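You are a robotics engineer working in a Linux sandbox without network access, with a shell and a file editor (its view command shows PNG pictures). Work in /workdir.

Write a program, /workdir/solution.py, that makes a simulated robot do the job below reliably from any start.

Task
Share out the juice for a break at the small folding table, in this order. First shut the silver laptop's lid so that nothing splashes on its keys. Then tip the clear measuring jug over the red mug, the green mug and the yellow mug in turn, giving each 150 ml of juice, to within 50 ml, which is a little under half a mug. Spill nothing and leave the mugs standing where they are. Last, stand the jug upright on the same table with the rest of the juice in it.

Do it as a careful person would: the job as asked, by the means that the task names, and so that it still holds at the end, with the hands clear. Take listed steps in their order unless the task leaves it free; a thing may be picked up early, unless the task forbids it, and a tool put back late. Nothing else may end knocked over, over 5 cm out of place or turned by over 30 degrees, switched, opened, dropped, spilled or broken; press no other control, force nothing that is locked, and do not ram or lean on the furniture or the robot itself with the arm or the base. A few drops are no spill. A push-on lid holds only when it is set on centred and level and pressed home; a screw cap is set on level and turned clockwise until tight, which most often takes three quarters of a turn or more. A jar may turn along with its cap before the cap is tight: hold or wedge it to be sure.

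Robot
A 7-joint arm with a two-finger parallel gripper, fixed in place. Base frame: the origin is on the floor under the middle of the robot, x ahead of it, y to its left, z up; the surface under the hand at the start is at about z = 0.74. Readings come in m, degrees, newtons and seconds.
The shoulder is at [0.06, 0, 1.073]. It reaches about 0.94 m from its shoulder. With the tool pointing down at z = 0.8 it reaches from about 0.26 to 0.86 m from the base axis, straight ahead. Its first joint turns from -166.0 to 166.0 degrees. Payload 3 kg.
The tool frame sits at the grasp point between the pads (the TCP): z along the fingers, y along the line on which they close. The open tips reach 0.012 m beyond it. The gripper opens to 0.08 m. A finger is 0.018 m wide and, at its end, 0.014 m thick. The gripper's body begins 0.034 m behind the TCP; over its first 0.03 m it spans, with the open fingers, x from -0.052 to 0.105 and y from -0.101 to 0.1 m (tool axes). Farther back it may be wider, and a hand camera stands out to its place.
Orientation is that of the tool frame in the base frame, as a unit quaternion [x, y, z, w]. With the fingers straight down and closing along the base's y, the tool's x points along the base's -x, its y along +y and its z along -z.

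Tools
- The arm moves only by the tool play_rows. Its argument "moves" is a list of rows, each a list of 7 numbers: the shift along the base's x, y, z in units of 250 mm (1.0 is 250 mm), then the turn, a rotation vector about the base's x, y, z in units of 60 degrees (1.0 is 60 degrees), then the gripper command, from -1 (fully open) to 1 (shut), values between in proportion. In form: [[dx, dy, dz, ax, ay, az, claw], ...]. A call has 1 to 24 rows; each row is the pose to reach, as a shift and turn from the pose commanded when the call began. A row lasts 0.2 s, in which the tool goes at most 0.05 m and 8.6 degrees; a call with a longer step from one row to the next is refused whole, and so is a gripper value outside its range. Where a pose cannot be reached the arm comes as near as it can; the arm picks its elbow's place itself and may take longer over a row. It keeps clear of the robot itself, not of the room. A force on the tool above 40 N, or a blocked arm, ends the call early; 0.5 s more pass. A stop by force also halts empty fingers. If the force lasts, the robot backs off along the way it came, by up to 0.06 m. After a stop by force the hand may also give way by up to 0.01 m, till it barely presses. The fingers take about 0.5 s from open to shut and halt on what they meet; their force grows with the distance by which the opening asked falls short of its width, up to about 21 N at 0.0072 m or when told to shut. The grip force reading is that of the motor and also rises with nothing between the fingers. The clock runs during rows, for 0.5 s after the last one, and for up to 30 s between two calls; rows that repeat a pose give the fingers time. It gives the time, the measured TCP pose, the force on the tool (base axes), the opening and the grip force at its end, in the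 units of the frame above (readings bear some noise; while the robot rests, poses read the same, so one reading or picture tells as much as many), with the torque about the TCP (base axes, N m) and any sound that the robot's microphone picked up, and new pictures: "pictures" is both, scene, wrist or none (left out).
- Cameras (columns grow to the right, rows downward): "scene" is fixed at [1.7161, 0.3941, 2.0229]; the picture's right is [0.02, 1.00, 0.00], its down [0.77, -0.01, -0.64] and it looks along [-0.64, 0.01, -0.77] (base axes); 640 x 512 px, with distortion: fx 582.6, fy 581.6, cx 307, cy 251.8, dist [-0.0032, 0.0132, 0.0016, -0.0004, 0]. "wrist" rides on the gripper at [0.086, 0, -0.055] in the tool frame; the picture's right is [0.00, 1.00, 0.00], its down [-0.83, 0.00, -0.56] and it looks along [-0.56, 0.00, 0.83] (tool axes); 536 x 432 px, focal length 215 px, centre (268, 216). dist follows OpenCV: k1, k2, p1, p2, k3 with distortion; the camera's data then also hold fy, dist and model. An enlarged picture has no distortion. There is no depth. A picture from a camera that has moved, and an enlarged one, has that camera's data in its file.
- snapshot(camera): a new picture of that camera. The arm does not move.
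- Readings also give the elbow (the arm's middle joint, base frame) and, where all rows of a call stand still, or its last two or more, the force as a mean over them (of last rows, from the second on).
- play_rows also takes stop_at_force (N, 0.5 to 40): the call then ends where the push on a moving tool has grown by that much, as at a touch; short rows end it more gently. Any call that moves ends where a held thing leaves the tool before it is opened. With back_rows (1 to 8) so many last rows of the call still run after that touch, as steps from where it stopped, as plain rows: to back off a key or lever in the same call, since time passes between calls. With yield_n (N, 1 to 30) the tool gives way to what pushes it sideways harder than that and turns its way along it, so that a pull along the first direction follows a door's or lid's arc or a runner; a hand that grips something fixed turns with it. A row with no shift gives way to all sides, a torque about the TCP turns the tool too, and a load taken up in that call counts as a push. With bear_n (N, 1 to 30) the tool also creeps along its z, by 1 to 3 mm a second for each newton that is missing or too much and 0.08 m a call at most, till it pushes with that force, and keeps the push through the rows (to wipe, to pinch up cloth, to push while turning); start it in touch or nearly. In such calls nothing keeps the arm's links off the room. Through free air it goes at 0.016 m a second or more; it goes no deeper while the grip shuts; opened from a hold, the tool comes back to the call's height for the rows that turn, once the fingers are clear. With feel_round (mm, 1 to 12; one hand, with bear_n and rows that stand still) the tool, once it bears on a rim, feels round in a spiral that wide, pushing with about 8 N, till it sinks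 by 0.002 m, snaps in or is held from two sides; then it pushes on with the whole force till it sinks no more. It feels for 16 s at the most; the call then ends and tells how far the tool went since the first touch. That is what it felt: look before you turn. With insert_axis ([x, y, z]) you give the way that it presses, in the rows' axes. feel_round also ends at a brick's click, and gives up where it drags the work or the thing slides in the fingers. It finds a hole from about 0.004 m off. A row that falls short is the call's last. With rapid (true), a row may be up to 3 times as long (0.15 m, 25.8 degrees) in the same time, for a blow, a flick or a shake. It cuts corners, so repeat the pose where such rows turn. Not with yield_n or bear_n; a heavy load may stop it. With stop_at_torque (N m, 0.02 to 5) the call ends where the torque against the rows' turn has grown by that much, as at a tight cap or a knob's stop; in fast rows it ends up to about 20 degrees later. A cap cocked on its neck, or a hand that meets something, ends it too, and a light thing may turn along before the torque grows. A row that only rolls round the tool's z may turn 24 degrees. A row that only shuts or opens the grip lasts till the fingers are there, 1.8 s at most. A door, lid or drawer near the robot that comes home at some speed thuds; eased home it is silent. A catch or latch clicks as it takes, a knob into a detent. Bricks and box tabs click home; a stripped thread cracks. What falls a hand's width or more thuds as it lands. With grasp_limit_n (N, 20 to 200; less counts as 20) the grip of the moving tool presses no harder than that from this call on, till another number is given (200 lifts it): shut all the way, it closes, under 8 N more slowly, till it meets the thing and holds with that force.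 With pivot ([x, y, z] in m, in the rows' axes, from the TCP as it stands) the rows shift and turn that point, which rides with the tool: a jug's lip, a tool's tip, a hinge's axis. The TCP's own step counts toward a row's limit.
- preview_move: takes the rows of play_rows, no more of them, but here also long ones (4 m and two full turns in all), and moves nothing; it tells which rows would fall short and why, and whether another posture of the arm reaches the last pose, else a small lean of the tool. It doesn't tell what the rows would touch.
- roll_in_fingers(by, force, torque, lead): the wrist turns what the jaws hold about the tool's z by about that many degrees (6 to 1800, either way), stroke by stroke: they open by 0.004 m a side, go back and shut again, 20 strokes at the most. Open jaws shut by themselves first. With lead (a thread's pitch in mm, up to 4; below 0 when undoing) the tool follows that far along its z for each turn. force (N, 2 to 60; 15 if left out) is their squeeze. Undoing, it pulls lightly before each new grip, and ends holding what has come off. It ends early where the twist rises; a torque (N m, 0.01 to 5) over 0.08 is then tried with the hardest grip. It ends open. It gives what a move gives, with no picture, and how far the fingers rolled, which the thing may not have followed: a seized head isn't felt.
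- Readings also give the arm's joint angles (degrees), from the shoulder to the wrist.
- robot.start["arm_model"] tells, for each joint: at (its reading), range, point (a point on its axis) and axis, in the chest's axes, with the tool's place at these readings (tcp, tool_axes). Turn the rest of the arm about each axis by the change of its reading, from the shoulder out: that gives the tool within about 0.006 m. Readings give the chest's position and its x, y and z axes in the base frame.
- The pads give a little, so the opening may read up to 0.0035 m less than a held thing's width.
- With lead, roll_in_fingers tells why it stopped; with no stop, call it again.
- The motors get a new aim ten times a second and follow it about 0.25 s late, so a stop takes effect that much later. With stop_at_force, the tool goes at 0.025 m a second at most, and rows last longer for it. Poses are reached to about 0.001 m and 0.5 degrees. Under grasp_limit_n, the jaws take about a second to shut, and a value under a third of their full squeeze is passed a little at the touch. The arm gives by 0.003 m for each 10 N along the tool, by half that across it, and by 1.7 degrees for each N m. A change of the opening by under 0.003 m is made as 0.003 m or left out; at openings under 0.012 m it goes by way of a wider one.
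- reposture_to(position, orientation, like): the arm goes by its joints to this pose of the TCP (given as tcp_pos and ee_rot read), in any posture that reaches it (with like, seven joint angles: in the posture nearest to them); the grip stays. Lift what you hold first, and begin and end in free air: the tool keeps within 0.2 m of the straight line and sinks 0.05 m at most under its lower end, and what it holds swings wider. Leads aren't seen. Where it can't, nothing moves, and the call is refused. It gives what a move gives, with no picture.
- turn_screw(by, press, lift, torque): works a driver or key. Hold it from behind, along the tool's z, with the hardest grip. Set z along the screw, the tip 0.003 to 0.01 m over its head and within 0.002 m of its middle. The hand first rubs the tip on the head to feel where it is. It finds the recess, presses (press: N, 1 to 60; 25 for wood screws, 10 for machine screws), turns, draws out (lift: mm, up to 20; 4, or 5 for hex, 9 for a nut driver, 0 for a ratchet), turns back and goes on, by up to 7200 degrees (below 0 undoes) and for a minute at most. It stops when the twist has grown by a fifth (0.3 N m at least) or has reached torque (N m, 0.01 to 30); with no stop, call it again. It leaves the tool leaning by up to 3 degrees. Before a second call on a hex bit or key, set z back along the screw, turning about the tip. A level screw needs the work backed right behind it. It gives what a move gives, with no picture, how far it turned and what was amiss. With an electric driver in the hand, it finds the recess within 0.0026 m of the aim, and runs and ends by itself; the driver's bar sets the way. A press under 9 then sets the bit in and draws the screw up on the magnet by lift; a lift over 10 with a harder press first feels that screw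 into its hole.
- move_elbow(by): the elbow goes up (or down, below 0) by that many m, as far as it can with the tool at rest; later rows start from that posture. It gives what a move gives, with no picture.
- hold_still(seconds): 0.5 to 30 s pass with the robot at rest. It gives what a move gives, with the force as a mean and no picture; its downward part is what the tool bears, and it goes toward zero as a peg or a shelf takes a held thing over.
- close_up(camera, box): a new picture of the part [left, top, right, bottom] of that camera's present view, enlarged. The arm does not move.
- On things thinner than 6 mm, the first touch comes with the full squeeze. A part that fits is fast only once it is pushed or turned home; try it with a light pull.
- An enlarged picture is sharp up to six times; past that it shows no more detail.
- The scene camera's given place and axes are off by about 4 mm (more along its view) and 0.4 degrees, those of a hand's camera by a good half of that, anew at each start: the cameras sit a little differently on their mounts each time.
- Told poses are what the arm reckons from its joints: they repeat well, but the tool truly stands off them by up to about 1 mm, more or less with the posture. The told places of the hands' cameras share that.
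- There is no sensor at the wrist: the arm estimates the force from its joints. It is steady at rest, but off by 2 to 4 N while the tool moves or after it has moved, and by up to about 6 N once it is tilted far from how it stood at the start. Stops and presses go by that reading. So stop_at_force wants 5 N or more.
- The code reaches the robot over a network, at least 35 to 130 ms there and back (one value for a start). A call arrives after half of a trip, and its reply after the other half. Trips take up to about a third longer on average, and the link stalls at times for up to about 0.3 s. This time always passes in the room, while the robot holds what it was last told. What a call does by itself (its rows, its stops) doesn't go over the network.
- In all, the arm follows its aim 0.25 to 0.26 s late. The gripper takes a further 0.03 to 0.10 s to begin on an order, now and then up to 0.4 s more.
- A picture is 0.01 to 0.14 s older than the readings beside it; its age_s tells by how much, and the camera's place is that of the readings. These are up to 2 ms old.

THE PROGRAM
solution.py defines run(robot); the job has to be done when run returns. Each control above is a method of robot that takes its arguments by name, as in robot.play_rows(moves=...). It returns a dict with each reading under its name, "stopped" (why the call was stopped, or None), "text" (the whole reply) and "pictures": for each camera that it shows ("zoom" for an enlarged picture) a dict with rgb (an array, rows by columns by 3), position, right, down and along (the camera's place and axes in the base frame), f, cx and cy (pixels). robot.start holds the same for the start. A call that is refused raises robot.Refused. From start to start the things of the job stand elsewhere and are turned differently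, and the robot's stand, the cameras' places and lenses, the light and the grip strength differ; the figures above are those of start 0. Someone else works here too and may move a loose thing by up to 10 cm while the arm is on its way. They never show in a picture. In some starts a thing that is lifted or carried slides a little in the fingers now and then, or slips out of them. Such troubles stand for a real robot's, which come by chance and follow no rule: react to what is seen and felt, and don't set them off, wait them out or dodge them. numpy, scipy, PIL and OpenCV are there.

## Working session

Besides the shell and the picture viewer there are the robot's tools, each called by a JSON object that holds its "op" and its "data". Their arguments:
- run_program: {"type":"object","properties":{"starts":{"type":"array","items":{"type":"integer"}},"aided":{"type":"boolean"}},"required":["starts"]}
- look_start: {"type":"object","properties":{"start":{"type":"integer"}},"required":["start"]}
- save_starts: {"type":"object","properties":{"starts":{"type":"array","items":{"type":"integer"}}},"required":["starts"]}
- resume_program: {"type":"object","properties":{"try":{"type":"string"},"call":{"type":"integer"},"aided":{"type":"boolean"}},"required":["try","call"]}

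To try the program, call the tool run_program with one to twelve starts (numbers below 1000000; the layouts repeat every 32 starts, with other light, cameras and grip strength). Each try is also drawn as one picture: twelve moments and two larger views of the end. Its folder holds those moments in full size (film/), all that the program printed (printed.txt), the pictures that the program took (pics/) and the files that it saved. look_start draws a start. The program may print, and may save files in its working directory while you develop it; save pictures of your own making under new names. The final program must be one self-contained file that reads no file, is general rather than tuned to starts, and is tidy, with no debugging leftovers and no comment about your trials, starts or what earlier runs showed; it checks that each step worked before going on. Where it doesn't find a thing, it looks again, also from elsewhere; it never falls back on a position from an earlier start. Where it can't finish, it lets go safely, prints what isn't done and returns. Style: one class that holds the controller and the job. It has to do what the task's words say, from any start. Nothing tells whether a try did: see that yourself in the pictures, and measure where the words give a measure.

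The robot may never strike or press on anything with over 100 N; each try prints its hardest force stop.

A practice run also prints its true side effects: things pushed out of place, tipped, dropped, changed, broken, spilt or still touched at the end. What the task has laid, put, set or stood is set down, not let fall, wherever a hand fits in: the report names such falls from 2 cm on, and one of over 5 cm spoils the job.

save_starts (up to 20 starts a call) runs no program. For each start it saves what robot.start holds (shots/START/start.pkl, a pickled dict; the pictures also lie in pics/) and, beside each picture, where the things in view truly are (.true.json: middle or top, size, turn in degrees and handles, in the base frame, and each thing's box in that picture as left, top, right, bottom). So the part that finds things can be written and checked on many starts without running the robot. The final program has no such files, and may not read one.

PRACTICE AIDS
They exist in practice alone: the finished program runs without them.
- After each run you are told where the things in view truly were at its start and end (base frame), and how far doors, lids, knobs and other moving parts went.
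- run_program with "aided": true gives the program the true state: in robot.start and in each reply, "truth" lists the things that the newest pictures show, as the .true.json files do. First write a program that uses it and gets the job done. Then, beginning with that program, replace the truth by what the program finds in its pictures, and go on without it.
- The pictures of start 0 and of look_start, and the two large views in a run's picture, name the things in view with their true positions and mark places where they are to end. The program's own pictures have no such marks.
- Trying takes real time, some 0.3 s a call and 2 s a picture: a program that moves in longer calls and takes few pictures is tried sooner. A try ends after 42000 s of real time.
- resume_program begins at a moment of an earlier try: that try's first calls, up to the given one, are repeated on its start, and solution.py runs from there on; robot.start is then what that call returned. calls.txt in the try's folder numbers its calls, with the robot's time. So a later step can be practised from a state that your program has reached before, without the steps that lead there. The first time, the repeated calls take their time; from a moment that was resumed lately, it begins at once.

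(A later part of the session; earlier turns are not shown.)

```bash
cd /workdir; ls; wc -l src/*; cat src/a_head.py src/b_arm.py
```

```text
__pycache__
build.py
lib.py
meas.py
pics
rect.py
runs
shots
solution.py
src
start0
t1.py
t2.py
t3.py
t_plan.py
tools_sheet.py
v
  203 src/a_head.py
  219 src/b_arm.py
  406 src/c_see.py
   92 src/d_plan.py
    0 src/e_job.py
  920 total
"""Shut the laptop, pour 150 ml of juice into each mug and stand the jug back on the table.

Poses are 4 x 4 matrices in the base frame; lengths are in m, volumes in ml and angles in
radians, except for the jug's tilt, which is in degrees.

The jug is held from above with one finger inside its rim and the other outside its handle:
a pinch on the sides of the handle alone cannot bear the twist of a full jug.
"""
import itertools

import cv2
import numpy as np
from scipy.ndimage import gaussian_filter1d, map_coordinates
from scipy.optimize import least_squares
from scipy.spatial import ConvexHull
from scipy.spatial.transform import Rotation

# The job.
MUGS = ("red", "green", "yellow")
SERVING, TOLERANCE = 150.0, 50.0
TOP_UP_BELOW = 120.0
TABLE_HEIGHT = 0.74

# Hue range (degrees), least saturation and least brightness of each colour.
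COLOURS = {"red": (-15, 12, 0.38, 0.10), "green": (90, 155, 0.18, 0.06),
           "yellow": (40, 66, 0.42, 0.20), "juice": (19, 39, 0.19, 0.35)}

# A mug. Its glaze ends in a ring on top of the rim.
MUG_RADIUS, MUG_HEIGHT, MUG_GLAZE_RING = 0.039, 0.095, 0.0371
MUG_BORE, MUG_FLOOR = (0.0338, 0.0351), 0.009
MUG_HANDLE_REACH, MUG_HANDLE_TOP = 0.078, 0.084

# The jug, in its own frame: origin under its middle, x towards the handle, z up.
JUG_HEIGHT, JUG_FLOOR, JUG_WALL = 0.145, 0.003, 0.0025
JUG_BORE, JUG_TAPER = 0.0483, 0.064
SPOUT_REACH, SPOUT_FOOT = 0.011, 0.105
LIP = np.array([-0.070, 0.0, JUG_HEIGHT])
HANDLE_SPINE = np.array([[0.063, 0.133], [0.070, 0.133], [0.077, 0.133], [0.084, 0.132],
                         [0.091, 0.128], [0.0955, 0.120], [0.0963, 0.110], [0.096, 0.095],
                         [0.0957, 0.080], [0.0953, 0.065], [0.095, 0.050], [0.0945, 0.035]])
HANDLE_HALF_WIDTH, HANDLE_HALF_DEPTH = 0.010, 0.0055
GRIP_RADIUS, GRIP_WIDTH = 0.080, 0.0483
GRIP_SAG = np.radians(4.0)

# The laptop, in the frame of its hinge: x towards the user, y along the hinge.
LAPTOP_DEPTH, LAPTOP_HALF_WIDTH = 0.215, 0.155
HINGE_HEIGHT, LID_FACE = 0.013, 0.007
LAPTOP_HEIGHT = HINGE_HEIGHT + LID_FACE

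# The hand as balls (x, y, z, radius) in the tool frame.
HAND = np.array([[0, y, -0.062, 0.03] for y in (-0.075, -0.04, 0, 0.04, 0.075)]
                + [[0, y, -0.085, 0.033] for y in (-0.07, 0.07)]
                + [[0.086, 0, -0.06, 0.025], [-0.04, 0, -0.07, 0.025],
                   [0, 0, -0.13, 0.055], [0, 0, -0.21, 0.06]])
FINGER_TIP, PALM_DEPTH, PALM_HALF_WIDTH = 0.012, 0.034, 0.02
OPEN, AJAR, SHUT = -1.0, -0.85, 1.0

# Motion: rows in a call, and the mean step of a row (m, radians) with and without the jug.
ROWS = 24
BRISK, GENTLE = (0.03, np.radians(5.3)), (0.02, np.radians(4.0))
ROOM_AROUND = 0.22
READY_MARGIN = 7.0

X, Y, UP = np.eye(3)


def unit(v):
    return v / (np.linalg.norm(v, axis=-1, keepdims=True) + 1e-12)


def heading(angle):
    """The level unit vector(s) at this angle from x."""
    return np.stack([np.cos(angle), np.sin(angle), np.zeros_like(angle)], -1)


def bearing(v):
    return np.arctan2(v[..., 1], v[..., 0])


def wrap(angle):
    return (angle + np.pi) % (2 * np.pi) - np.pi


def ease(t):
    t = np.clip(t, 0.0, 1.0)
    return t * t * (3 - 2 * t)


def shift(v):
    """The pose(s) that shift by v."""
    v = np.asarray(v, float)
    pose = np.tile(np.eye(4), v.shape[:-1] + (1, 1))
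    pose[..., :3, 3] = v
    return pose


def turn(axis, angle=1.0):
    """The pose(s) that turn by the rotation vector axis * angle."""
    v = np.asarray(angle, float)[..., None] * axis
    pose = shift(np.zeros_like(v))
    pose[..., :3, :3] = Rotation.from_rotvec(v.reshape(-1, 3)).as_matrix().reshape(v.shape + (3,))
    return pose


def twist(start, end):
    """The rotation vector(s), in base axes, from one pose to another."""
    m = end[..., :3, :3] @ start[..., :3, :3].swapaxes(-1, -2)
    return Rotation.from_matrix(m.reshape(-1, 3, 3)).as_rotvec().reshape(m.shape[:-1])


def place(pose, points):
    """Points (n, 3) of a frame, or of many frames, in base coordinates."""
    return points @ pose[..., :3, :3].swapaxes(-1, -2) + pose[..., None, :3, 3]


def hand_down(yaw):
    """The orientation with the fingers straight down and the tool's x at this bearing."""
    return turn(UP, yaw) @ turn(X, np.pi)


def jug_bore(z, azimuth=0.0):
    """The jug's inner radius at a height and an azimuth from the handle."""
    rise = np.clip((z - SPOUT_FOOT) / (JUG_HEIGHT - SPOUT_FOOT), 0, 1)
    spout = np.interp(np.abs(wrap(azimuth - np.pi)), np.radians([0, 4, 8, 14, 20, 28, 36, 44]),
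                      [1, 0.95, 0.8, 0.54, 0.33, 0.14, 0.04, 0])
    return JUG_BORE + JUG_TAPER * z + SPOUT_REACH * rise ** 2 * spout


def cone_volume(r0, r1, height):
    return 1e6 * np.pi * height * (r0 * r0 + r0 * r1 + r1 * r1) / 3


def jug_volume(level):
    return cone_volume(jug_bore(JUG_FLOOR), jug_bore(level), level - JUG_FLOOR)


def mug_bore(z):
    return np.interp(z, (MUG_FLOOR, MUG_HEIGHT), MUG_BORE)


def mug_volume(level):
    return cone_volume(MUG_BORE[0], mug_bore(level), level - MUG_FLOOR)


def project(pic, points):
    """Pixel indices (column, row) of points; far outside for points behind the camera."""
    local = (points - pic["position"]) @ np.array([pic["right"], pic["down"], pic["along"]]).T
    depth = np.maximum(local[..., 2], 1e-3)
    x, y = local[..., 0] / depth, local[..., 1] / depth
    if pic.get("dist") is not None:
        k1, k2, p1, p2, k3 = pic["dist"]
        r2 = np.minimum(x * x + y * y, 1.5)
        gain = 1 + r2 * (k1 + r2 * (k2 + r2 * k3))
        x, y = (x * gain + 2 * p1 * x * y + p2 * (r2 + 2 * x * x),
                y * gain + 2 * p2 * x * y + p1 * (r2 + 2 * y * y))
    return np.stack([pic["cx"] - 0.5 + pic["f"] * x,
                     pic["cy"] - 0.5 + pic.get("fy", pic["f"]) * y], -1)


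def sample(image, pixels):
    """The image's values at these pixel indices, zero outside it."""
    return map_coordinates(image, [pixels[..., 1], pixels[..., 0]], order=1)


def within(pic, pixels, border=0):
    height, width = pic["rgb"].shape[:2]
    return ((pixels >= border) & (pixels <= [width - 1 - border, height - 1 - border])).all(-1)


class JuiceRound:
    """The controller and the job. A step that cannot be done raises RuntimeError."""

    def __init__(self, robot):
        self.robot = robot
        self.reading = robot.start
        self.aim = self.measured_pose()
        self.claw = OPEN
        self.read_arm_model(robot.start)
        self.hand_camera = self.carried(robot.start["pictures"]["wrist"], np.linalg.inv(self.aim))
        self.gains = {name: self.white_balance(pic)
                      for name, pic in robot.start["pictures"].items()}
        self.table = TABLE_HEIGHT
        self.places = {}         # thing -> the point on the table under its axis
        self.handles = {}        # thing -> the bearing of its handle, None if not seen
        self.on_table = []       # points known to lie on the table
        self.laptop = None       # hinge x, y, yaw and the lid's angle
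        self.hold = None         # the jug's pose in the tool frame while it is held
        self.first_hold = None   # the same as the hand camera saw it before the lift
        self.juice = None        # what is in the jug
        self.tilt_bias = 0.0     # how much farther the jug pours than its shape foretells
        self.served = dict.fromkeys(MUGS, 0.0)
        self.done = set()

        z, azimuth = np.meshgrid(np.linspace(0, JUG_HEIGHT, 25),
                                 np.radians([0, 40, 70, 95, 120, 145, 165, 180, 195, 215, 240,
                                             265, 290, 320]))
        radius = jug_bore(z, azimuth) + JUG_WALL
        self.jug_skin = (radius[..., None] * heading(azimuth) + z[..., None] * UP).reshape(-1, 3)
        self.jug_skin = np.r_[self.jug_skin, np.insert(HANDLE_SPINE, 1, 0, axis=1) + 0.006 * X]
        cells = np.mgrid[-0.071:0.06:0.002, -0.059:0.06:0.002, JUG_FLOOR + 0.001:JUG_HEIGHT:0.002]
        cells = cells.reshape(3, -1).T
        self.jug_cells = cells[np.hypot(*cells[:, :2].T) < jug_bore(cells[:, 2], bearing(cells))]

    # ------------------------------------------------------------------ the arm's model

    def read_arm_model(self, start):
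        model = start["arm_model"]
        chest = shift(start["chest position"])
        chest[:3, :3] = np.array(start["chest axes"]).T
        tool = shift(model["tcp"])
        tool[:3, :3] = np.array(model["tool_axes"]).T
        self.model_tool = chest @ tool
        self.model_joints = np.radians(model["at"])
        self.joint_points = place(chest, np.array(model["point"]))
        self.joint_axes = unit(np.array(model["axis"]) @ chest[:3, :3].T)
        self.joint_limits = np.radians(model["range"])
        self.joint_limits[3, 0] = max(self.joint_limits[3, 0], np.radians(36))  # a straight arm
        self.shoulder = self.joint_points[0] * [1, 1, 0]

    def joints(self):
        return np.radians(self.reading["joint angles"])

    def measured_pose(self):
        pose = shift(self.reading["tcp_pos"])
        pose[:3, :3] = Rotation.from_quat(self.reading["ee_rot"]).as_matrix()
        return pose

    def forward(self, joints):
        """Tool poses and Jacobians for postures (n, 7)."""
        frame = shift(np.zeros((len(joints), 3)))
        points, axes = [], []
        for i, (point, axis) in enumerate(zip(self.joint_points, self.joint_axes)):
            points.append(frame[:, :3, :3] @ point + frame[:, :3, 3])
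            axes.append(frame[:, :3, :3] @ axis)
            step = turn(axis, joints[:, i] - self.model_joints[i])
            step[:, :3, 3] = point - step[:, :3, :3] @ point
            frame = frame @ step
        tool = frame @ self.model_tool
        points, axes = np.stack(points, 1), np.stack(axes, 1)
        linear = np.cross(axes, tool[:, None, :3, 3] - points)
        return tool, np.concatenate([linear, 0.3 * axes], -1).swapaxes(1, 2)

    def solve(self, goals, joints, rounds):
        """Postures near the given ones for these tool poses, and how far they fall short."""
        low, high = self.joint_limits.T
        for left in range(rounds, -1, -1):
            tool, jac = self.forward(joints)
            sines = np.cross(tool[:, :3, :3], goals[:, :3, :3], axis=1).sum(-1) / 2
            error = np.concatenate([goals[:, :3, 3] - tool[:, :3, 3], 0.3 * sines], -1)
            if not left:
                return joints, np.linalg.norm(error, axis=-1)
            inverse = jac.swapaxes(1, 2) @ np.linalg.inv(jac @ jac.swapaxes(1, 2) + 2e-4 * np.eye(6))
            wish = 0.3 * (np.clip(joints, low + 0.3, high - 0.3) - joints)
            wish[:, 2] -= 0.15 * joints[:, 2]
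            wish *= left > 1
            step = wish + (inverse @ (error[..., None] - jac @ wish[..., None]))[..., 0]
            step /= np.maximum(1, np.abs(step).max(-1, keepdims=True) / 0.3)
            joints = np.clip(joints + step, low, high)

    def posture_for(self, goals):
        """Elbow-up postures for tool poses that point roughly down."""
        joints = np.tile(np.radians([0.0, 20, 0, 105, 0, 55, 0]), (len(goals), 1))
        joints[:, 0] = bearing(goals[:, :3, 3] - self.shoulder)
        roll = bearing(self.forward(joints)[0][:, :3, 0]) - bearing(goals[:, :3, 0])
        middle = self.joint_limits[6].mean()
        joints[:, 6] = middle + wrap(roll - middle)
        return self.solve(goals, joints, 12)[0]

    def strain(self, paths, joints):
        """How hard paths (n, m, 4, 4) are on the arm from these postures; inf if it cannot."""
        postures, short = [], []
        for goals in paths.swapaxes(0, 1):
            joints, error = self.solve(goals, joints, 4)
            postures.append(joints)
            short.append(error)
        postures = np.array(postures)
        room = np.minimum(postures - self.joint_limits[:, 0], self.joint_limits[:, 1] - postures)
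        room = np.degrees(room.min(0))
        travel = np.abs(np.diff(postures, axis=0)).max(-1).sum(0)
        cost = 3 * (np.maximum(0, 1 - room / 30) ** 2).sum(-1) + 0.3 * travel
        return np.where((np.max(short, 0) < 0.002) & (room.min(-1) > 3), cost, np.inf)

    # ------------------------------------------------------------------ what is in the way

    def floor(self, points, margin, snug=None):
        """The height of whatever stands within a margin of these points.

        The body of the mug named by snug, which has just been measured, gets a smaller one.
        """
        height = np.zeros(points.shape[:-1])

        def post(centre, radius, top):
            distance = np.hypot(points[..., 0] - centre[0], points[..., 1] - centre[1])
            height[(distance < radius) & (height < top)] = top

        for thing, foot in self.places.items():
            handle = self.handles.get(thing)
            if thing == "jug":
                if self.hold is None:
                    post(foot, HANDLE_SPINE[:, 0].max() + margin, JUG_HEIGHT)
                continue
            post(foot, MUG_RADIUS + (0.003 if thing == snug else margin), MUG_HEIGHT)
            if handle is None:
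                post(foot, MUG_HANDLE_REACH + margin, MUG_HANDLE_TOP)
            else:
                for reach in (0.05, MUG_HANDLE_REACH - 0.01):
                    post(foot + reach * heading(handle), 0.01 + margin, MUG_HANDLE_TOP)
        return self.table + height

    def trespass(self, poses):
        """A cost for paths whose hand or jug leaves the room known to be free; inf if too far.

        That room is what lies near the things on the table and between them and the robot.
        """
        balls = HAND
        if self.hold is not None:
            ends = place(self.hold, np.array([[0, 0, 0.02], [0, 0, 0.125]]))
            balls = np.r_[HAND, np.c_[ends, [0.06, 0.07]]]
        centres = place(poses, balls[:, :3])[..., :2]
        known = np.array([self.shoulder, *self.on_table, *self.places.values()])[:, :2]
        corners = known[ConvexHull(known, qhull_options="QJ").vertices]
        sides = np.roll(corners, -1, 0) - corners
        offsets = centres[..., None, :] - corners
        along = np.clip((offsets * sides).sum(-1) / ((sides * sides).sum(-1) + 1e-12), 0, 1)
        outside = (offsets[..., 0] * sides[:, 1] > offsets[..., 1] * sides[:, 0]).any(-1)
        beyond = np.linalg.norm(offsets - along[..., None] * sides, axis=-1).min(-1) * outside
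        beyond = (beyond + balls[:, 3]).max((-1, -2))
        to_base = (np.linalg.norm(centres - self.shoulder[:2], axis=-1) - balls[:, 3]).min((-1, -2))
        cost = np.maximum(0, (beyond - 0.14) / 0.08) ** 2 + np.maximum(0, (0.22 - to_base) / 0.06) ** 2
        return np.where((beyond < ROOM_AROUND) & (to_base > 0.15), cost, np.inf)

    # ------------------------------------------------------------------ moving

    def rows_for(self, poses):
        moves = np.c_[(poses[:, :3, 3] - self.aim[:3, 3]) / 0.25,
                      np.degrees(twist(self.aim, poses)) / 60, np.full(len(poses), self.claw)]
        return moves.tolist()

    def play(self, poses, **options):
        """Pass through these poses, one a row. Returns why the arm stopped early, or None."""
        for first in range(0, len(poses), ROWS):
            part = poses[first:first + ROWS]
            self.reading = self.robot.play_rows(moves=self.rows_for(part), **options)
            if self.reading["stopped"]:
                self.aim = self.measured_pose()
                return self.reading["stopped"]
            self.aim = part[-1]
        return None

    def glide(self, path, pace=None, **options):
        """Go through the poses of a path, starting and ending softly. Returns as play does."""
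        pace = pace or (BRISK if self.hold is None else GENTLE)
        path = np.concatenate([[self.aim], np.reshape(path, (-1, 4, 4))])
        shifts, twists = np.diff(path[:, :3, 3], axis=0), twist(path[:-1], path[1:])
        rows = np.maximum(np.linalg.norm(shifts, axis=-1) / pace[0],
                          np.linalg.norm(twists, axis=-1) / pace[1]) + 1e-6
        marks = np.r_[0, np.cumsum(rows)]
        calls = int(np.ceil(marks[-1] / ROWS))
        count = max(3, int(np.ceil(marks[-1] / calls)))
        for call in range(calls):
            at = (call + ease(np.arange(1, count + 1) / count)) / calls * marks[-1]
            index = np.clip(np.searchsorted(marks, at) - 1, 0, len(rows) - 1)
            part = (at - marks[index]) / rows[index]
            poses = turn(twists[index], part) @ path[index]
            poses[:, :3, 3] = path[index, :3, 3] + part[:, None] * shifts[index]
            stopped = self.play(poses, **options)
            if stopped:
                return stopped
        return None

    def move(self, path, pace=None):
        """Glide through what should be free air."""
        stopped = self.glide(path, pace)
        if stopped:
            raise RuntimeError(f"the arm {stopped}")

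    def grip(self, claw):
        self.claw = claw
        self.play(np.array([self.aim] * 2))

    def reachable(self, path):
        """The arm's own word on whether it can go through these poses from where it is."""
        picks = np.unique(np.linspace(0, len(path) - 1, ROWS).round().astype(int))
        try:
            answer = self.robot.preview_move(moves=self.rows_for(path[picks]))
        except self.robot.Refused:
            return False
        return "would fall short" not in answer

    def route(self, goal):
        """A path to the goal that swings round the base and winds the wrist the way it can go."""
        t = np.linspace(0, 1, 17)[1:]
        start, end = self.aim[:3, 3] - self.shoulder, goal[:3, 3] - self.shoulder
        swing = wrap(bearing(end) - bearing(start))
        radius = np.hypot(*start[:2]) * (1 - t) + np.hypot(*end[:2]) * t
        track = self.shoulder + radius[:, None] * heading(bearing(start) + swing * t)
        track[:, 2] = start[2] + (end[2] - start[2]) * ease(2 * t - (end[2] < start[2]))
        yaw = wrap(bearing(goal[:3, 0]) - bearing(self.aim[:3, 0]))
        lean = twist(self.aim, turn(UP, -yaw) @ goal)
        paths = np.array([turn(UP, (yaw + laps * 2 * np.pi) * t) @ turn(lean, t) @ self.aim
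                          for laps in (0, -np.sign(yaw))])
        paths[:, :, :3, 3] = track
        cost = self.strain(paths, np.array([self.joints()] * 2))
        return paths[cost.argmin()] if np.isfinite(cost.min()) else None

    def go_to_best(self, paths, cost):
        """Go to the start of the cheapest of these paths that the arm can follow; its index."""
        for index in np.argsort(cost)[:12]:
            if not np.isfinite(cost[index]):
                break
            route = self.route(paths[index, 0])
            if route is not None and self.reachable(np.concatenate([route[1::2], paths[index, 1:]])):
                self.move(route)
                return index
        return None

    def effort(self, paths):
        """The cost of getting to the start of each path and following it."""
        joints = self.posture_for(paths[:, 0])
        travel = np.abs(joints - self.joints()).max(-1)
        return self.strain(paths, joints) + self.trespass(paths) + 0.25 * travel
```

```bash
cd /workdir; cat src/c_see.py
```

```text
    # ------------------------------------------------------------------ taking pictures

    @staticmethod
    def white_balance(pic):
        """Colour gains that make the pale things in a picture grey."""
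        rgb = pic["rgb"].reshape(-1, 3).astype(float)
        high, low = rgb.max(1), rgb.min(1)
        pale = rgb[(high > 140) & (high < 250) & (low > 0.65 * high)]
        if len(pale) < 500:
            return np.ones(3)
        tint = np.median(pale, 0)
        return tint.mean() / tint

    @staticmethod
    def carried(pic, pose):
        """A camera's data after the camera has been moved by a pose."""
        axes = {key: pose[:3, :3] @ pic[key] for key in ("right", "down", "along")}
        return {**pic, **axes, "position": pose[:3, :3] @ pic["position"] + pose[:3, 3]}

    def developed(self, pic, camera):
        """The picture with balanced colours, and their hue, saturation and brightness."""
        colour = (pic["rgb"] * self.gains[camera] / 255).astype(np.float32)
        hsv = cv2.cvtColor(cv2.GaussianBlur(colour, (0, 0), 0.7), cv2.COLOR_RGB2HSV)
        hsv[..., 0] = (hsv[..., 0] + 90) % 360 - 90
        return {**pic, "colour": colour, "hsv": hsv}

    def snapshot(self, camera):
        return self.developed(self.robot.snapshot(camera=camera)["pictures"][camera], camera)

    def close_up(self, centre, radius):
        """An enlarged picture from the hand of a ball round a point."""
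        view = self.carried(self.hand_camera, self.measured_pose())
        pixels = project(view, centre + radius * np.r_[np.eye(3), -np.eye(3)])
        size = np.array(view["rgb"].shape[1::-1])
        low = np.clip(pixels.min(0), 0, size - 40)
        high = np.clip(pixels.max(0), low + 40, size)
        answer = self.robot.close_up(camera="wrist", box=[int(v) for v in (*low, *high)])
        return self.developed(answer["pictures"]["zoom"], "wrist")

    def in_view(self, poses, points):
        """For each tool pose, whether the hand camera has all the points clear of the fingers."""
        pixels = project(self.hand_camera, place(np.linalg.inv(poses), points))
        fingers = project(self.hand_camera, np.array([0.012, 0, FINGER_TIP]))[1]
        return (within(self.hand_camera, pixels, 3) & (pixels[..., 1] < fingers)).all(-1)

    def look_at(self, foot, radius, height, back, side=0.0):
        """Bring the hand camera over a round patch of the table, nearer the robot and aside.

        Returns whether the arm found a way to do so.
        """
        outward = unit((foot - self.shoulder) * [1, 1, 0])
        yaw, lean, nearer = (grid.ravel() for grid in np.meshgrid(
            np.radians(np.arange(-90, 91, 30)), np.radians([0, 12, 24]), [0, 0.05, 0.1, -0.05]))
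        eyes = foot + height * UP + side * np.cross(UP, outward) - (back + nearer[:, None]) * outward
        poses = turn(np.cross(outward, UP), lean) @ hand_down(bearing(-outward) + yaw)
        poses = shift(eyes) @ poses @ shift(-self.hand_camera["position"])
        ring = foot + radius * heading(np.linspace(0, 2 * np.pi, 12, endpoint=False))
        seen = self.in_view(poses, np.r_[ring, ring + MUG_HEIGHT * UP])
        cost = self.effort(poses[:, None]) + 30 * np.abs(nearer) + 0.3 * np.abs(yaw) + 20 * ~seen
        return self.go_to_best(poses[:, None], cost) is not None

    # ------------------------------------------------------------------ reading pictures

    @staticmethod
    def colour_mask(pic, name):
        low, high, saturation, brightness = COLOURS[name]
        hue, sat, value = np.moveaxis(pic["hsv"], -1, 0)
        return ((hue > low) & (hue < high) & (sat > saturation) & (value > brightness)).astype("f4")

    @staticmethod
    def colourfulness(pic, name):
        """A smooth measure of how strongly each pixel has a colour."""
        red, green, blue = np.moveaxis(cv2.GaussianBlur(pic["colour"], (0, 0), 0.8), -1, 0)
        excess = {"red": red - green, "green": green - (red + blue) / 2,
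                  "yellow": green - blue, "juice": red - (green + blue) / 2}[name]
        return excess / ((red + green + blue) / 3 + 0.08)

    @staticmethod
    def edge_maps(pic, spread, knee):
        """Edge strength (0 to 1) in twelve directions, widened by so many pixels."""
        image = cv2.GaussianBlur(np.log(pic["colour"] + 0.08), (0, 0), 0.8)
        dx, dy = (cv2.Sobel(image, -1, *order, scale=1 / 8) for order in ((1, 0), (0, 1)))
        busy = cv2.blur(np.minimum(np.sqrt((dx * dx + dy * dy).mean(-1)), 4 * knee), (21, 21))
        column, row = np.meshgrid(*[np.arange(-6.0, 7)] * 2)
        disc = cv2.getStructuringElement(cv2.MORPH_ELLIPSE, (2 * spread + 1,) * 2)
        maps = []
        for angle in np.arange(12) * np.pi / 12:
            c, s = float(np.cos(angle)), float(np.sin(angle))
            line = np.exp(-(column * c + row * s) ** 2 / 18 - (row * c - column * s) ** 2 / 0.6)
            across = cv2.filter2D(dy * c - dx * s, -1, line / line.sum())
            along = cv2.filter2D(np.abs(dx * c + dy * s), -1, line / line.sum())
            strength = np.maximum(np.sqrt((across ** 2).mean(-1)) - along.mean(-1), 0)
            maps.append(cv2.dilate(strength / (strength + knee + busy), disc))
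        return np.pad(np.array(maps), ((0, 0), (1, 1), (1, 1)))

    @staticmethod
    def edge_support(maps, pixels, directions):
        """The strength of edges that run through these pixels in these directions."""
        layer = np.rint(bearing(directions) * 12 / np.pi).astype(int) % 12
        column = np.clip(pixels[..., 0] + 1.5, 0, maps.shape[2] - 1).astype(int)
        row = np.clip(pixels[..., 1] + 1.5, 0, maps.shape[1] - 1).astype(int)
        return maps[layer, row, column]

    @staticmethod
    def fit_outline(outline, guess, slack, views, reaches):
        """Fit a model's outline to the edges where the views' images fall off outwards.

        outline(x, pic, around) gives points on the outline of the model x, the directions
        that lead out of it and which of them are in sight; around is the model for which
        the outline is chosen. Returns the model and the share of its outline that was found.
        """
        guess = np.array(guess, float)
        best, share = guess, 0.0
        for reach in reaches:
            marks = []
            for pic, image in views:
                points, outward, seen = outline(best, pic, best)
                pixels = project(pic, points)
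                normals = project(pic, points + 0.001 * outward) - pixels
                scale = np.linalg.norm(normals, axis=-1, keepdims=True) + 1e-9
                steps = np.linspace(-reach, reach, 41)
                lines = pixels[:, None] + 1000 * steps[:, None] * normals[:, None]
                fall = -gaussian_filter1d(sample(image, lines), 1.0, axis=1, order=1, mode="nearest")
                peak = np.clip(fall.argmax(1), 1, 39)
                edges = lines[np.arange(len(lines)), peak]
                strength = fall.max(1) / (1000 * steps[1] - 1000 * steps[0])
                seen = seen & within(pic, lines).all(1)
                marks.append((pic, edges, normals / scale ** 2, seen, strength > 0.015))

            def misfit(x, around=best, marks=marks):
                parts = [((project(pic, outline(x, pic, around)[0]) - edges) * normals).sum(-1)[seen & sharp]
                         for pic, edges, normals, seen, sharp in marks]
                return np.concatenate(parts + [(x - guess) / slack])

            fit = least_squares(misfit, best, x_scale=slack, loss="soft_l1" if reach > 0.006 else "cauchy",
                                f_scale=max(0.3, 100 * reach), max_nfev=20)
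            best = fit.x
            in_sight = sum(mark[3].sum() for mark in marks)
            share = (np.abs(fit.fun[:-len(best)]) < 0.8).sum() / max(in_sight, 20)
        return best, share

    def spot(self, thing, pics, centre, span):
        """The likeliest places of a mug or the jug within a span of a point, the best first."""
        radius, heights, hollow = MUG_RADIUS, (0.02, 0.045, 0.07), MUG_HEIGHT
        if thing == "jug":
            radius, heights, hollow = JUG_BORE, (0.012, 0.03, 0.048), JUG_HEIGHT + 0.06
        steps = np.arange(-span, span, 0.008)
        feet = np.stack(np.meshgrid(centre[0] + steps, centre[1] + steps, self.table), -1)[:, :, 0]
        scores = []
        for pic in pics:
            mask = self.colour_mask(pic, "juice" if thing == "jug" else thing)
            facing = bearing(pic["position"] - feet)

            def cover(spots):
                return np.mean([sample(mask, project(pic, feet + r * heading(facing + a) + z * UP))
                                for r, a, z in spots], 0)

            wall = cover(itertools.product([radius], (-1.1, -0.5, 0, 0.5, 1.1), heights))
            sides = [cover(itertools.product([radius + 0.02], [a], heights)) for a in (-1.6, 1.6)]
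            front = cover(itertools.product([radius + 0.02], (-0.7, 0, 0.7), [0]))
            above = cover(itertools.product([0.02], (2.2, 3.1, 4.1), [hollow]))
            scores.append(np.maximum(wall - 0.4 * (sum(sides) + front + above), 0))
        total, clearest = np.sum(scores, 0), np.max(scores, 0)
        total = cv2.GaussianBlur(total, (0, 0), 1.0)
        peaks = (total == cv2.dilate(total, np.ones((11, 11)))) & (clearest > 0.35)
        peaks &= np.linalg.norm((feet - self.shoulder)[..., :2], axis=-1) < 1.0
        return feet[peaks][np.argsort(-total[peaks])]

    # ------------------------------------------------------------------ the mugs

    def fit_mug(self, mug, pic, near):
        """The foot of a mug near a point, from the glaze ring on its rim; None if not there."""
        image = self.colourfulness(pic, mug)
        mask = cv2.GaussianBlur(self.colour_mask(pic, mug), (0, 0), 1.5)
        ring = heading(np.linspace(0, 2 * np.pi, 72, endpoint=False))
        steps = np.arange(-0.03, 0.031, 0.0015)
        rims = np.stack(np.meshgrid(steps, steps, np.arange(-0.02, 0.021, 0.005)), -1).reshape(-1, 3)
        rims += near + MUG_HEIGHT * UP
        outer, inner = (sample(mask, project(pic, rims[:, None] + radius * ring[::2]))
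                        for radius in (MUG_GLAZE_RING + 0.001, MUG_GLAZE_RING - 0.0018))
        score = (outer - inner).mean(-1)
        if score.max() < 0.2:
            return None

        def outline(x, _pic, _around):
            return x + MUG_GLAZE_RING * ring, -ring, np.ones(len(ring), bool)

        rim, share = self.fit_outline(outline, rims[score.argmax()], np.full(3, 0.01),
                                      [(pic, -image)], (0.003, 0.0015))
        return rim - MUG_HEIGHT * UP if share > 0.5 else None

    def mug_handle(self, mug, pic, foot):
        """The bearing of a mug's handle, or None if it is out of sight."""
        angles = np.radians(np.arange(0, 360, 3))
        arc = ((0.05, 0.079), (0.058, 0.077), (0.066, 0.071), (0.071, 0.061))
        points = np.array([foot + r * heading(angles) + z * UP for r, z in arc])
        rays = points - pic["position"]
        behind = [np.linalg.norm((points + rays * (foot[2] + z - points[..., 2:]) / rays[..., 2:]
                                  - foot)[..., :2], axis=-1) for z in np.linspace(0, MUG_HEIGHT, 12)]
        free = np.min(behind, 0) > MUG_RADIUS + 0.003
        hits = (sample(self.colour_mask(pic, mug), project(pic, points)) * free).sum(0)
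        score = gaussian_filter1d(hits / np.maximum(free.sum(0), 2), 1.5, mode="wrap")
        return angles[score.argmax()] if score.max() > 0.5 else None

    def mug_content(self, pic, foot):
        """The juice in a mug, from where its surface meets the white wall; None if unclear."""
        levels = np.arange(MUG_FLOOR, MUG_HEIGHT - 0.004, 0.00025)[:, None, None]
        ring = heading(np.linspace(0, 2 * np.pi, 90, endpoint=False))
        edge = foot + mug_bore(levels) * ring + levels * UP
        rays = pic["position"] - edge
        at_rim = edge + rays * (MUG_HEIGHT - levels) / rays[..., 2:]
        seen = np.linalg.norm((at_rim - foot)[..., :2], axis=-1) < MUG_BORE[1] - 0.002
        count = np.maximum(seen.sum(-1), 12)
        image, mask = self.colourfulness(pic, "juice"), self.colour_mask(pic, "juice")
        inside, outside = (sample(image, project(pic, edge + step * ring)) for step in (-0.0005, 0.0005))
        contrast = (np.minimum(inside - outside, 0.5) * seen).sum(-1) / count
        filled = (sample(mask * (image > 0.45), project(pic, edge - 0.003 * ring)) * seen).sum(-1) / count
        best = np.argmax(contrast * (filled > 0.5))
        if filled[best] > 0.5 and contrast[best] > 0.05:
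            return float(mug_volume(levels[best, 0, 0]))
        return 0.0 if filled[0] < 0.3 and seen[0].sum() > 12 else None

    # ------------------------------------------------------------------ the jug

    @staticmethod
    def juice_body(jug, level):
        """Points round the bottom and the surface of the juice, level being its height on the axis."""
        ring = heading(np.linspace(0, 2 * np.pi, 60, endpoint=False))
        slope = -(ring @ jug[2, :3]) / jug[2, 2]
        top = level + jug_bore(level) * slope
        rings = [(JUG_BORE - 0.004) * ring + JUG_FLOOR * UP,
                 (JUG_BORE - 0.0006) * ring + (JUG_FLOOR + 0.0018) * UP,
                 jug_bore(JUG_FLOOR + 0.005) * ring + (JUG_FLOOR + 0.005) * UP,
                 jug_bore(top)[:, None] * ring + top[:, None] * UP]
        return place(jug, np.concatenate(rings))

    def fit_juice(self, model, guess, slack, pics, reaches):
        """Fit the juice's silhouette; model(x) gives the jug's pose and the juice's level."""
        chosen = {}

        def outline(x, pic, around):
            key = id(pic), around.tobytes()
            if key not in chosen:
                body = self.juice_body(*model(around))
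                pixels = project(pic, body)
                hull = ConvexHull(pixels).vertices
                sides = pixels[np.roll(hull, -1)] - pixels[hull]
                marks = np.r_[0, np.cumsum(np.linalg.norm(sides, axis=-1))]
                at = np.linspace(0, marks[-1], 100, endpoint=False)
                index = np.searchsorted(marks, at, "right") - 1
                part = ((at - marks[index]) / np.diff(marks)[index])[:, None]
                outward = unit(sides[index, 1:] * pic["right"] - sides[index, :1] * pic["down"])
                chosen[key] = hull[index], np.roll(hull, -1)[index], part, outward
            first, second, part, outward = chosen[key]
            body = self.juice_body(*model(x))
            return body[first] * (1 - part) + body[second] * part, outward, np.ones(len(part), bool)

        views = [(pic, np.minimum(self.colourfulness(pic, "juice"), 0.6)
                  * (0.5 + 0.5 * cv2.GaussianBlur(self.colour_mask(pic, "juice"), (0, 0), 1.0)))
                 for pic in pics]
        return self.fit_outline(outline, guess, slack, views, reaches)

    def fit_standing_jug(self, pics, near, level):
        """The foot of the jug near a point and the level of its juice; None if it is not there."""
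        steps = np.arange(-0.032, 0.033, 0.004)
        grid = np.stack(np.meshgrid(near[0] + steps, near[1] + steps, np.arange(0.012, 0.125, 0.008)
                                    if level is None else [level]), -1).reshape(-1, 3)
        feet = np.c_[grid[:, :2], np.full(len(grid), self.table)]
        score = 0
        for pic in pics:
            mask = self.colour_mask(pic, "juice")
            facing = bearing(pic["position"] - near)
            for half, z in ((0, 0.006), (np.pi, grid[:, 2, None, None])):
                ring = heading(facing + half + np.linspace(-1.5, 1.5, 13))
                for step in (-0.004, 0.004):
                    points = feet[:, None] + (jug_bore(z) + step) * ring + z * UP
                    score = score - np.sign(step) * sample(mask, project(pic, points)).mean(-1)
        if np.max(score) < 0.7 * len(pics):
            return None
        x, share = self.fit_juice(lambda x: (shift([x[0], x[1], self.table]), x[2]),
                                  grid[np.argmax(score)], np.full(3, 0.01), pics, (0.006, 0.003))
        return (np.array([x[0], x[1], self.table]), x[2]) if share > 0.35 else None

    def jug_outline(self, jugs, pic):
        """Pixels and directions of the rim's and the handle's edges for poses of the jug."""
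        azimuth = np.pi + np.radians(np.r_[-170:-45:12.5, -42:43:3, 57.5:171:12.5])
        rim, ahead = (place(jugs, (jug_bore(JUG_HEIGHT, a) + JUG_WALL)[:, None] * heading(a)
                            + (JUG_HEIGHT - 0.001) * UP) for a in (azimuth, azimuth + 0.01))
        spine = np.insert(HANDLE_SPINE, 1, 0, axis=1)
        run = unit(np.gradient(spine, axis=0))
        wide = jugs[:, None, :3, 1]
        spine, run = place(jugs, spine), run @ jugs[:, :3, :3].swapaxes(1, 2)
        deep = np.cross(run, wide)
        normal = unit(np.cross(run, spine - pic["position"]))
        a = HANDLE_HALF_WIDTH * (normal * wide).sum(-1, keepdims=True)
        b = HANDLE_HALF_DEPTH * (normal * deep).sum(-1, keepdims=True)
        offset = (HANDLE_HALF_WIDTH * a * wide + HANDLE_HALF_DEPTH * b * deep) / np.hypot(a, b)
        points = np.concatenate([rim, spine + offset, spine - offset], 1)
        ahead = np.concatenate([ahead, spine + offset + 0.001 * run, spine - offset + 0.001 * run], 1)
        pixels = project(pic, points)
        return pixels, project(pic, ahead) - pixels

    def fit_jug_handle(self, pics, foot):
        """The jug's foot and the bearing of its handle, and that bearing's lead over others."""
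        def support(poses, maps):
            jugs = shift(foot + poses[:, :3]) @ turn(UP, poses[:, 3])
            return np.mean([self.edge_support(edges, *self.jug_outline(jugs, pic)).mean(-1)
                            for pic, edges in zip(pics, maps)], 0)

        def grid(*axes):
            return np.stack(np.meshgrid(*axes), -1).reshape(-1, 4)

        steps, angles = (-0.0012, 0, 0.0012), np.radians(np.arange(0, 360, 1.5))
        poses = grid(steps, steps, (-0.003, 0, 0.003), angles)
        score = support(poses, [self.edge_maps(pic, 2, 0.004) for pic in pics])
        best = poses[score.argmax()]
        lead = score.max() - score[np.abs(wrap(poses[:, 3] - best[3])) > 0.35].max()
        fine = np.linspace(-0.0012, 0.0012, 5)
        poses = best + grid(fine, fine, 2 * fine, np.radians(np.arange(-3, 3.1, 0.5)))
        score = support(poses, [self.edge_maps(pic, 1, 0.004) for pic in pics])
        best = poses[np.argsort(-score)[:20]].mean(0)
        return foot + best[:3] * [1, 1, 0], best[3], lead

    # ------------------------------------------------------------------ the laptop

    @staticmethod
    def laptop_corners(laptops):
        """The corners (n, 8, 3) of the lid's face and of the base for (x, y, yaw, lid angle)."""
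        x, y, yaw, angle = laptops.T
        front, across = heading(yaw)[:, None], heading(yaw + np.pi / 2)[:, None]
        cos, sin = np.cos(angle)[:, None, None], np.sin(angle)[:, None, None]
        depth = LAPTOP_DEPTH * np.array([0, 1, 1, 0])[:, None]
        hinge = (np.stack([x, y, np.full_like(x, HINGE_HEIGHT)], -1)[:, None]
                 + LAPTOP_HALF_WIDTH * np.array([-1, -1, 1, 1])[:, None] * across)
        lid = hinge + depth * (cos * front + sin * UP) + LID_FACE * (cos * UP - sin * front)
        return np.concatenate([lid, hinge + depth * front], 1)

    def laptop_support(self, laptops, pics, maps, count):
        """How well the pictures' edges bear out the lid's sides and the base's front."""
        corners = self.laptop_corners(laptops) + self.table * UP
        along = (np.arange(count)[:, None] + 0.5) / count
        total = 0
        for pic, edges in zip(pics, maps):
            pixels = project(pic, corners).astype("f4")
            start = pixels[:, [0, 1, 2, 3, 5], None]
            sides = pixels[:, [1, 2, 3, 0, 6], None] - start
            support = self.edge_support(edges, start + along.astype("f4") * sides, sides).mean(-1)
            support = np.sqrt(support * np.minimum(np.linalg.norm(sides[:, :, 0], axis=-1) / 30, 1))
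            total = total + support @ [0.22, 0.22, 0.22, 0.22, 0.12]
        return total / len(pics)

    def lid_plainness(self, laptops, pics):
        """The share of each lid's face that looks like bare metal: smooth, grey and not dark."""
        lid = self.laptop_corners(laptops)[:, :4] + self.table * UP
        a, b = (grid.reshape(-1, 1) for grid in np.meshgrid(*[(0.17, 0.39, 0.61, 0.83)] * 2))
        points = lid[:, :1] + a * (lid[:, 1:2] - lid[:, :1]) + b * (lid[:, 3:] - lid[:, :1])
        return np.mean([sample(self.plain_grey(pic), project(pic, points)).mean(-1) for pic in pics], 0)

    @staticmethod
    def plain_grey(pic):
        value = cv2.GaussianBlur(np.log(pic["hsv"][..., 2] + 0.08), (0, 0), 0.7)
        ripple = cv2.morphologyEx(value, cv2.MORPH_GRADIENT, np.ones((5, 5)))
        return ((ripple < 0.13) & (pic["hsv"][..., 1] < 0.27) & (pic["hsv"][..., 2] > 0.16)).astype("f4")

    def refine_laptops(self, laptops, pics, stages):
        """Climb from guesses of the laptop's pose. Returns the best pose and its score."""
        rng = np.random.default_rng(0)
        for spread, step, keep in stages:
            maps = [self.edge_maps(pic, spread, 0.015) for pic in pics]
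            score = self.laptop_support(laptops, pics, maps, 14)
            for _ in range(12):
                trials = laptops[:, None] + rng.normal(size=(len(laptops), 24, 4)) * step * [1, 1, 5, 5]
                trials[..., 3] = np.clip(trials[..., 3], 0, np.pi / 2)
                tried = self.laptop_support(trials.reshape(-1, 4), pics, maps, 14).reshape(len(laptops), -1)
                better = tried.max(1) > score
                laptops[better] = trials[better, tried.argmax(1)[better]]
                score = np.maximum(score, tried.max(1))
            score = score * (0.5 + 0.5 * self.lid_plainness(laptops, pics))
            order = np.argsort(-score)[:keep]
            laptops, score = laptops[order], score[order]
        return laptops[0], score[0]

    def search_laptop(self, pics, centre):
        """The laptop's pose anywhere near a point, and its score."""
        steps = np.arange(-0.7, 0.7, 0.018)
        middles = np.stack(np.meshgrid(centre[0] + steps, centre[1] + steps, self.table + 0.07), -1)
        middles = middles.reshape(-1, 3)
        middles = middles[np.linalg.norm((middles - self.shoulder)[:, :2], axis=-1) < 1.15]
        plain = np.mean([sample(cv2.blur(self.plain_grey(pic), (15, 15)), project(pic, middles))
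                         for pic in pics], 0)
        middles = middles[np.argsort(-plain)[:2000]]
        maps = [self.edge_maps(pic, 4, 0.015) for pic in pics]
        found, scores = [], []
        for yaw, angle in itertools.product(np.radians(np.arange(0, 360, 7.5)),
                                            np.radians(np.arange(4, 77, 12))):
            hinges = middles - 0.5 * LAPTOP_DEPTH * np.cos(angle) * heading(yaw)
            laptops = np.c_[hinges[:, :2], np.tile([yaw, angle], (len(hinges), 1))]
            score = self.laptop_support(laptops, pics, maps, 6)
            best = np.argsort(-score)[:12]
            found.append(laptops[best])
            scores.append(score[best])
        found = np.concatenate(found)
        score = np.concatenate(scores) * (0.5 + 0.5 * self.lid_plainness(found, pics))
        return self.refine_laptops(found[np.argsort(-score)[:200]], pics,
                                   ((2, 0.006, 30), (1, 0.002, 1)))
```

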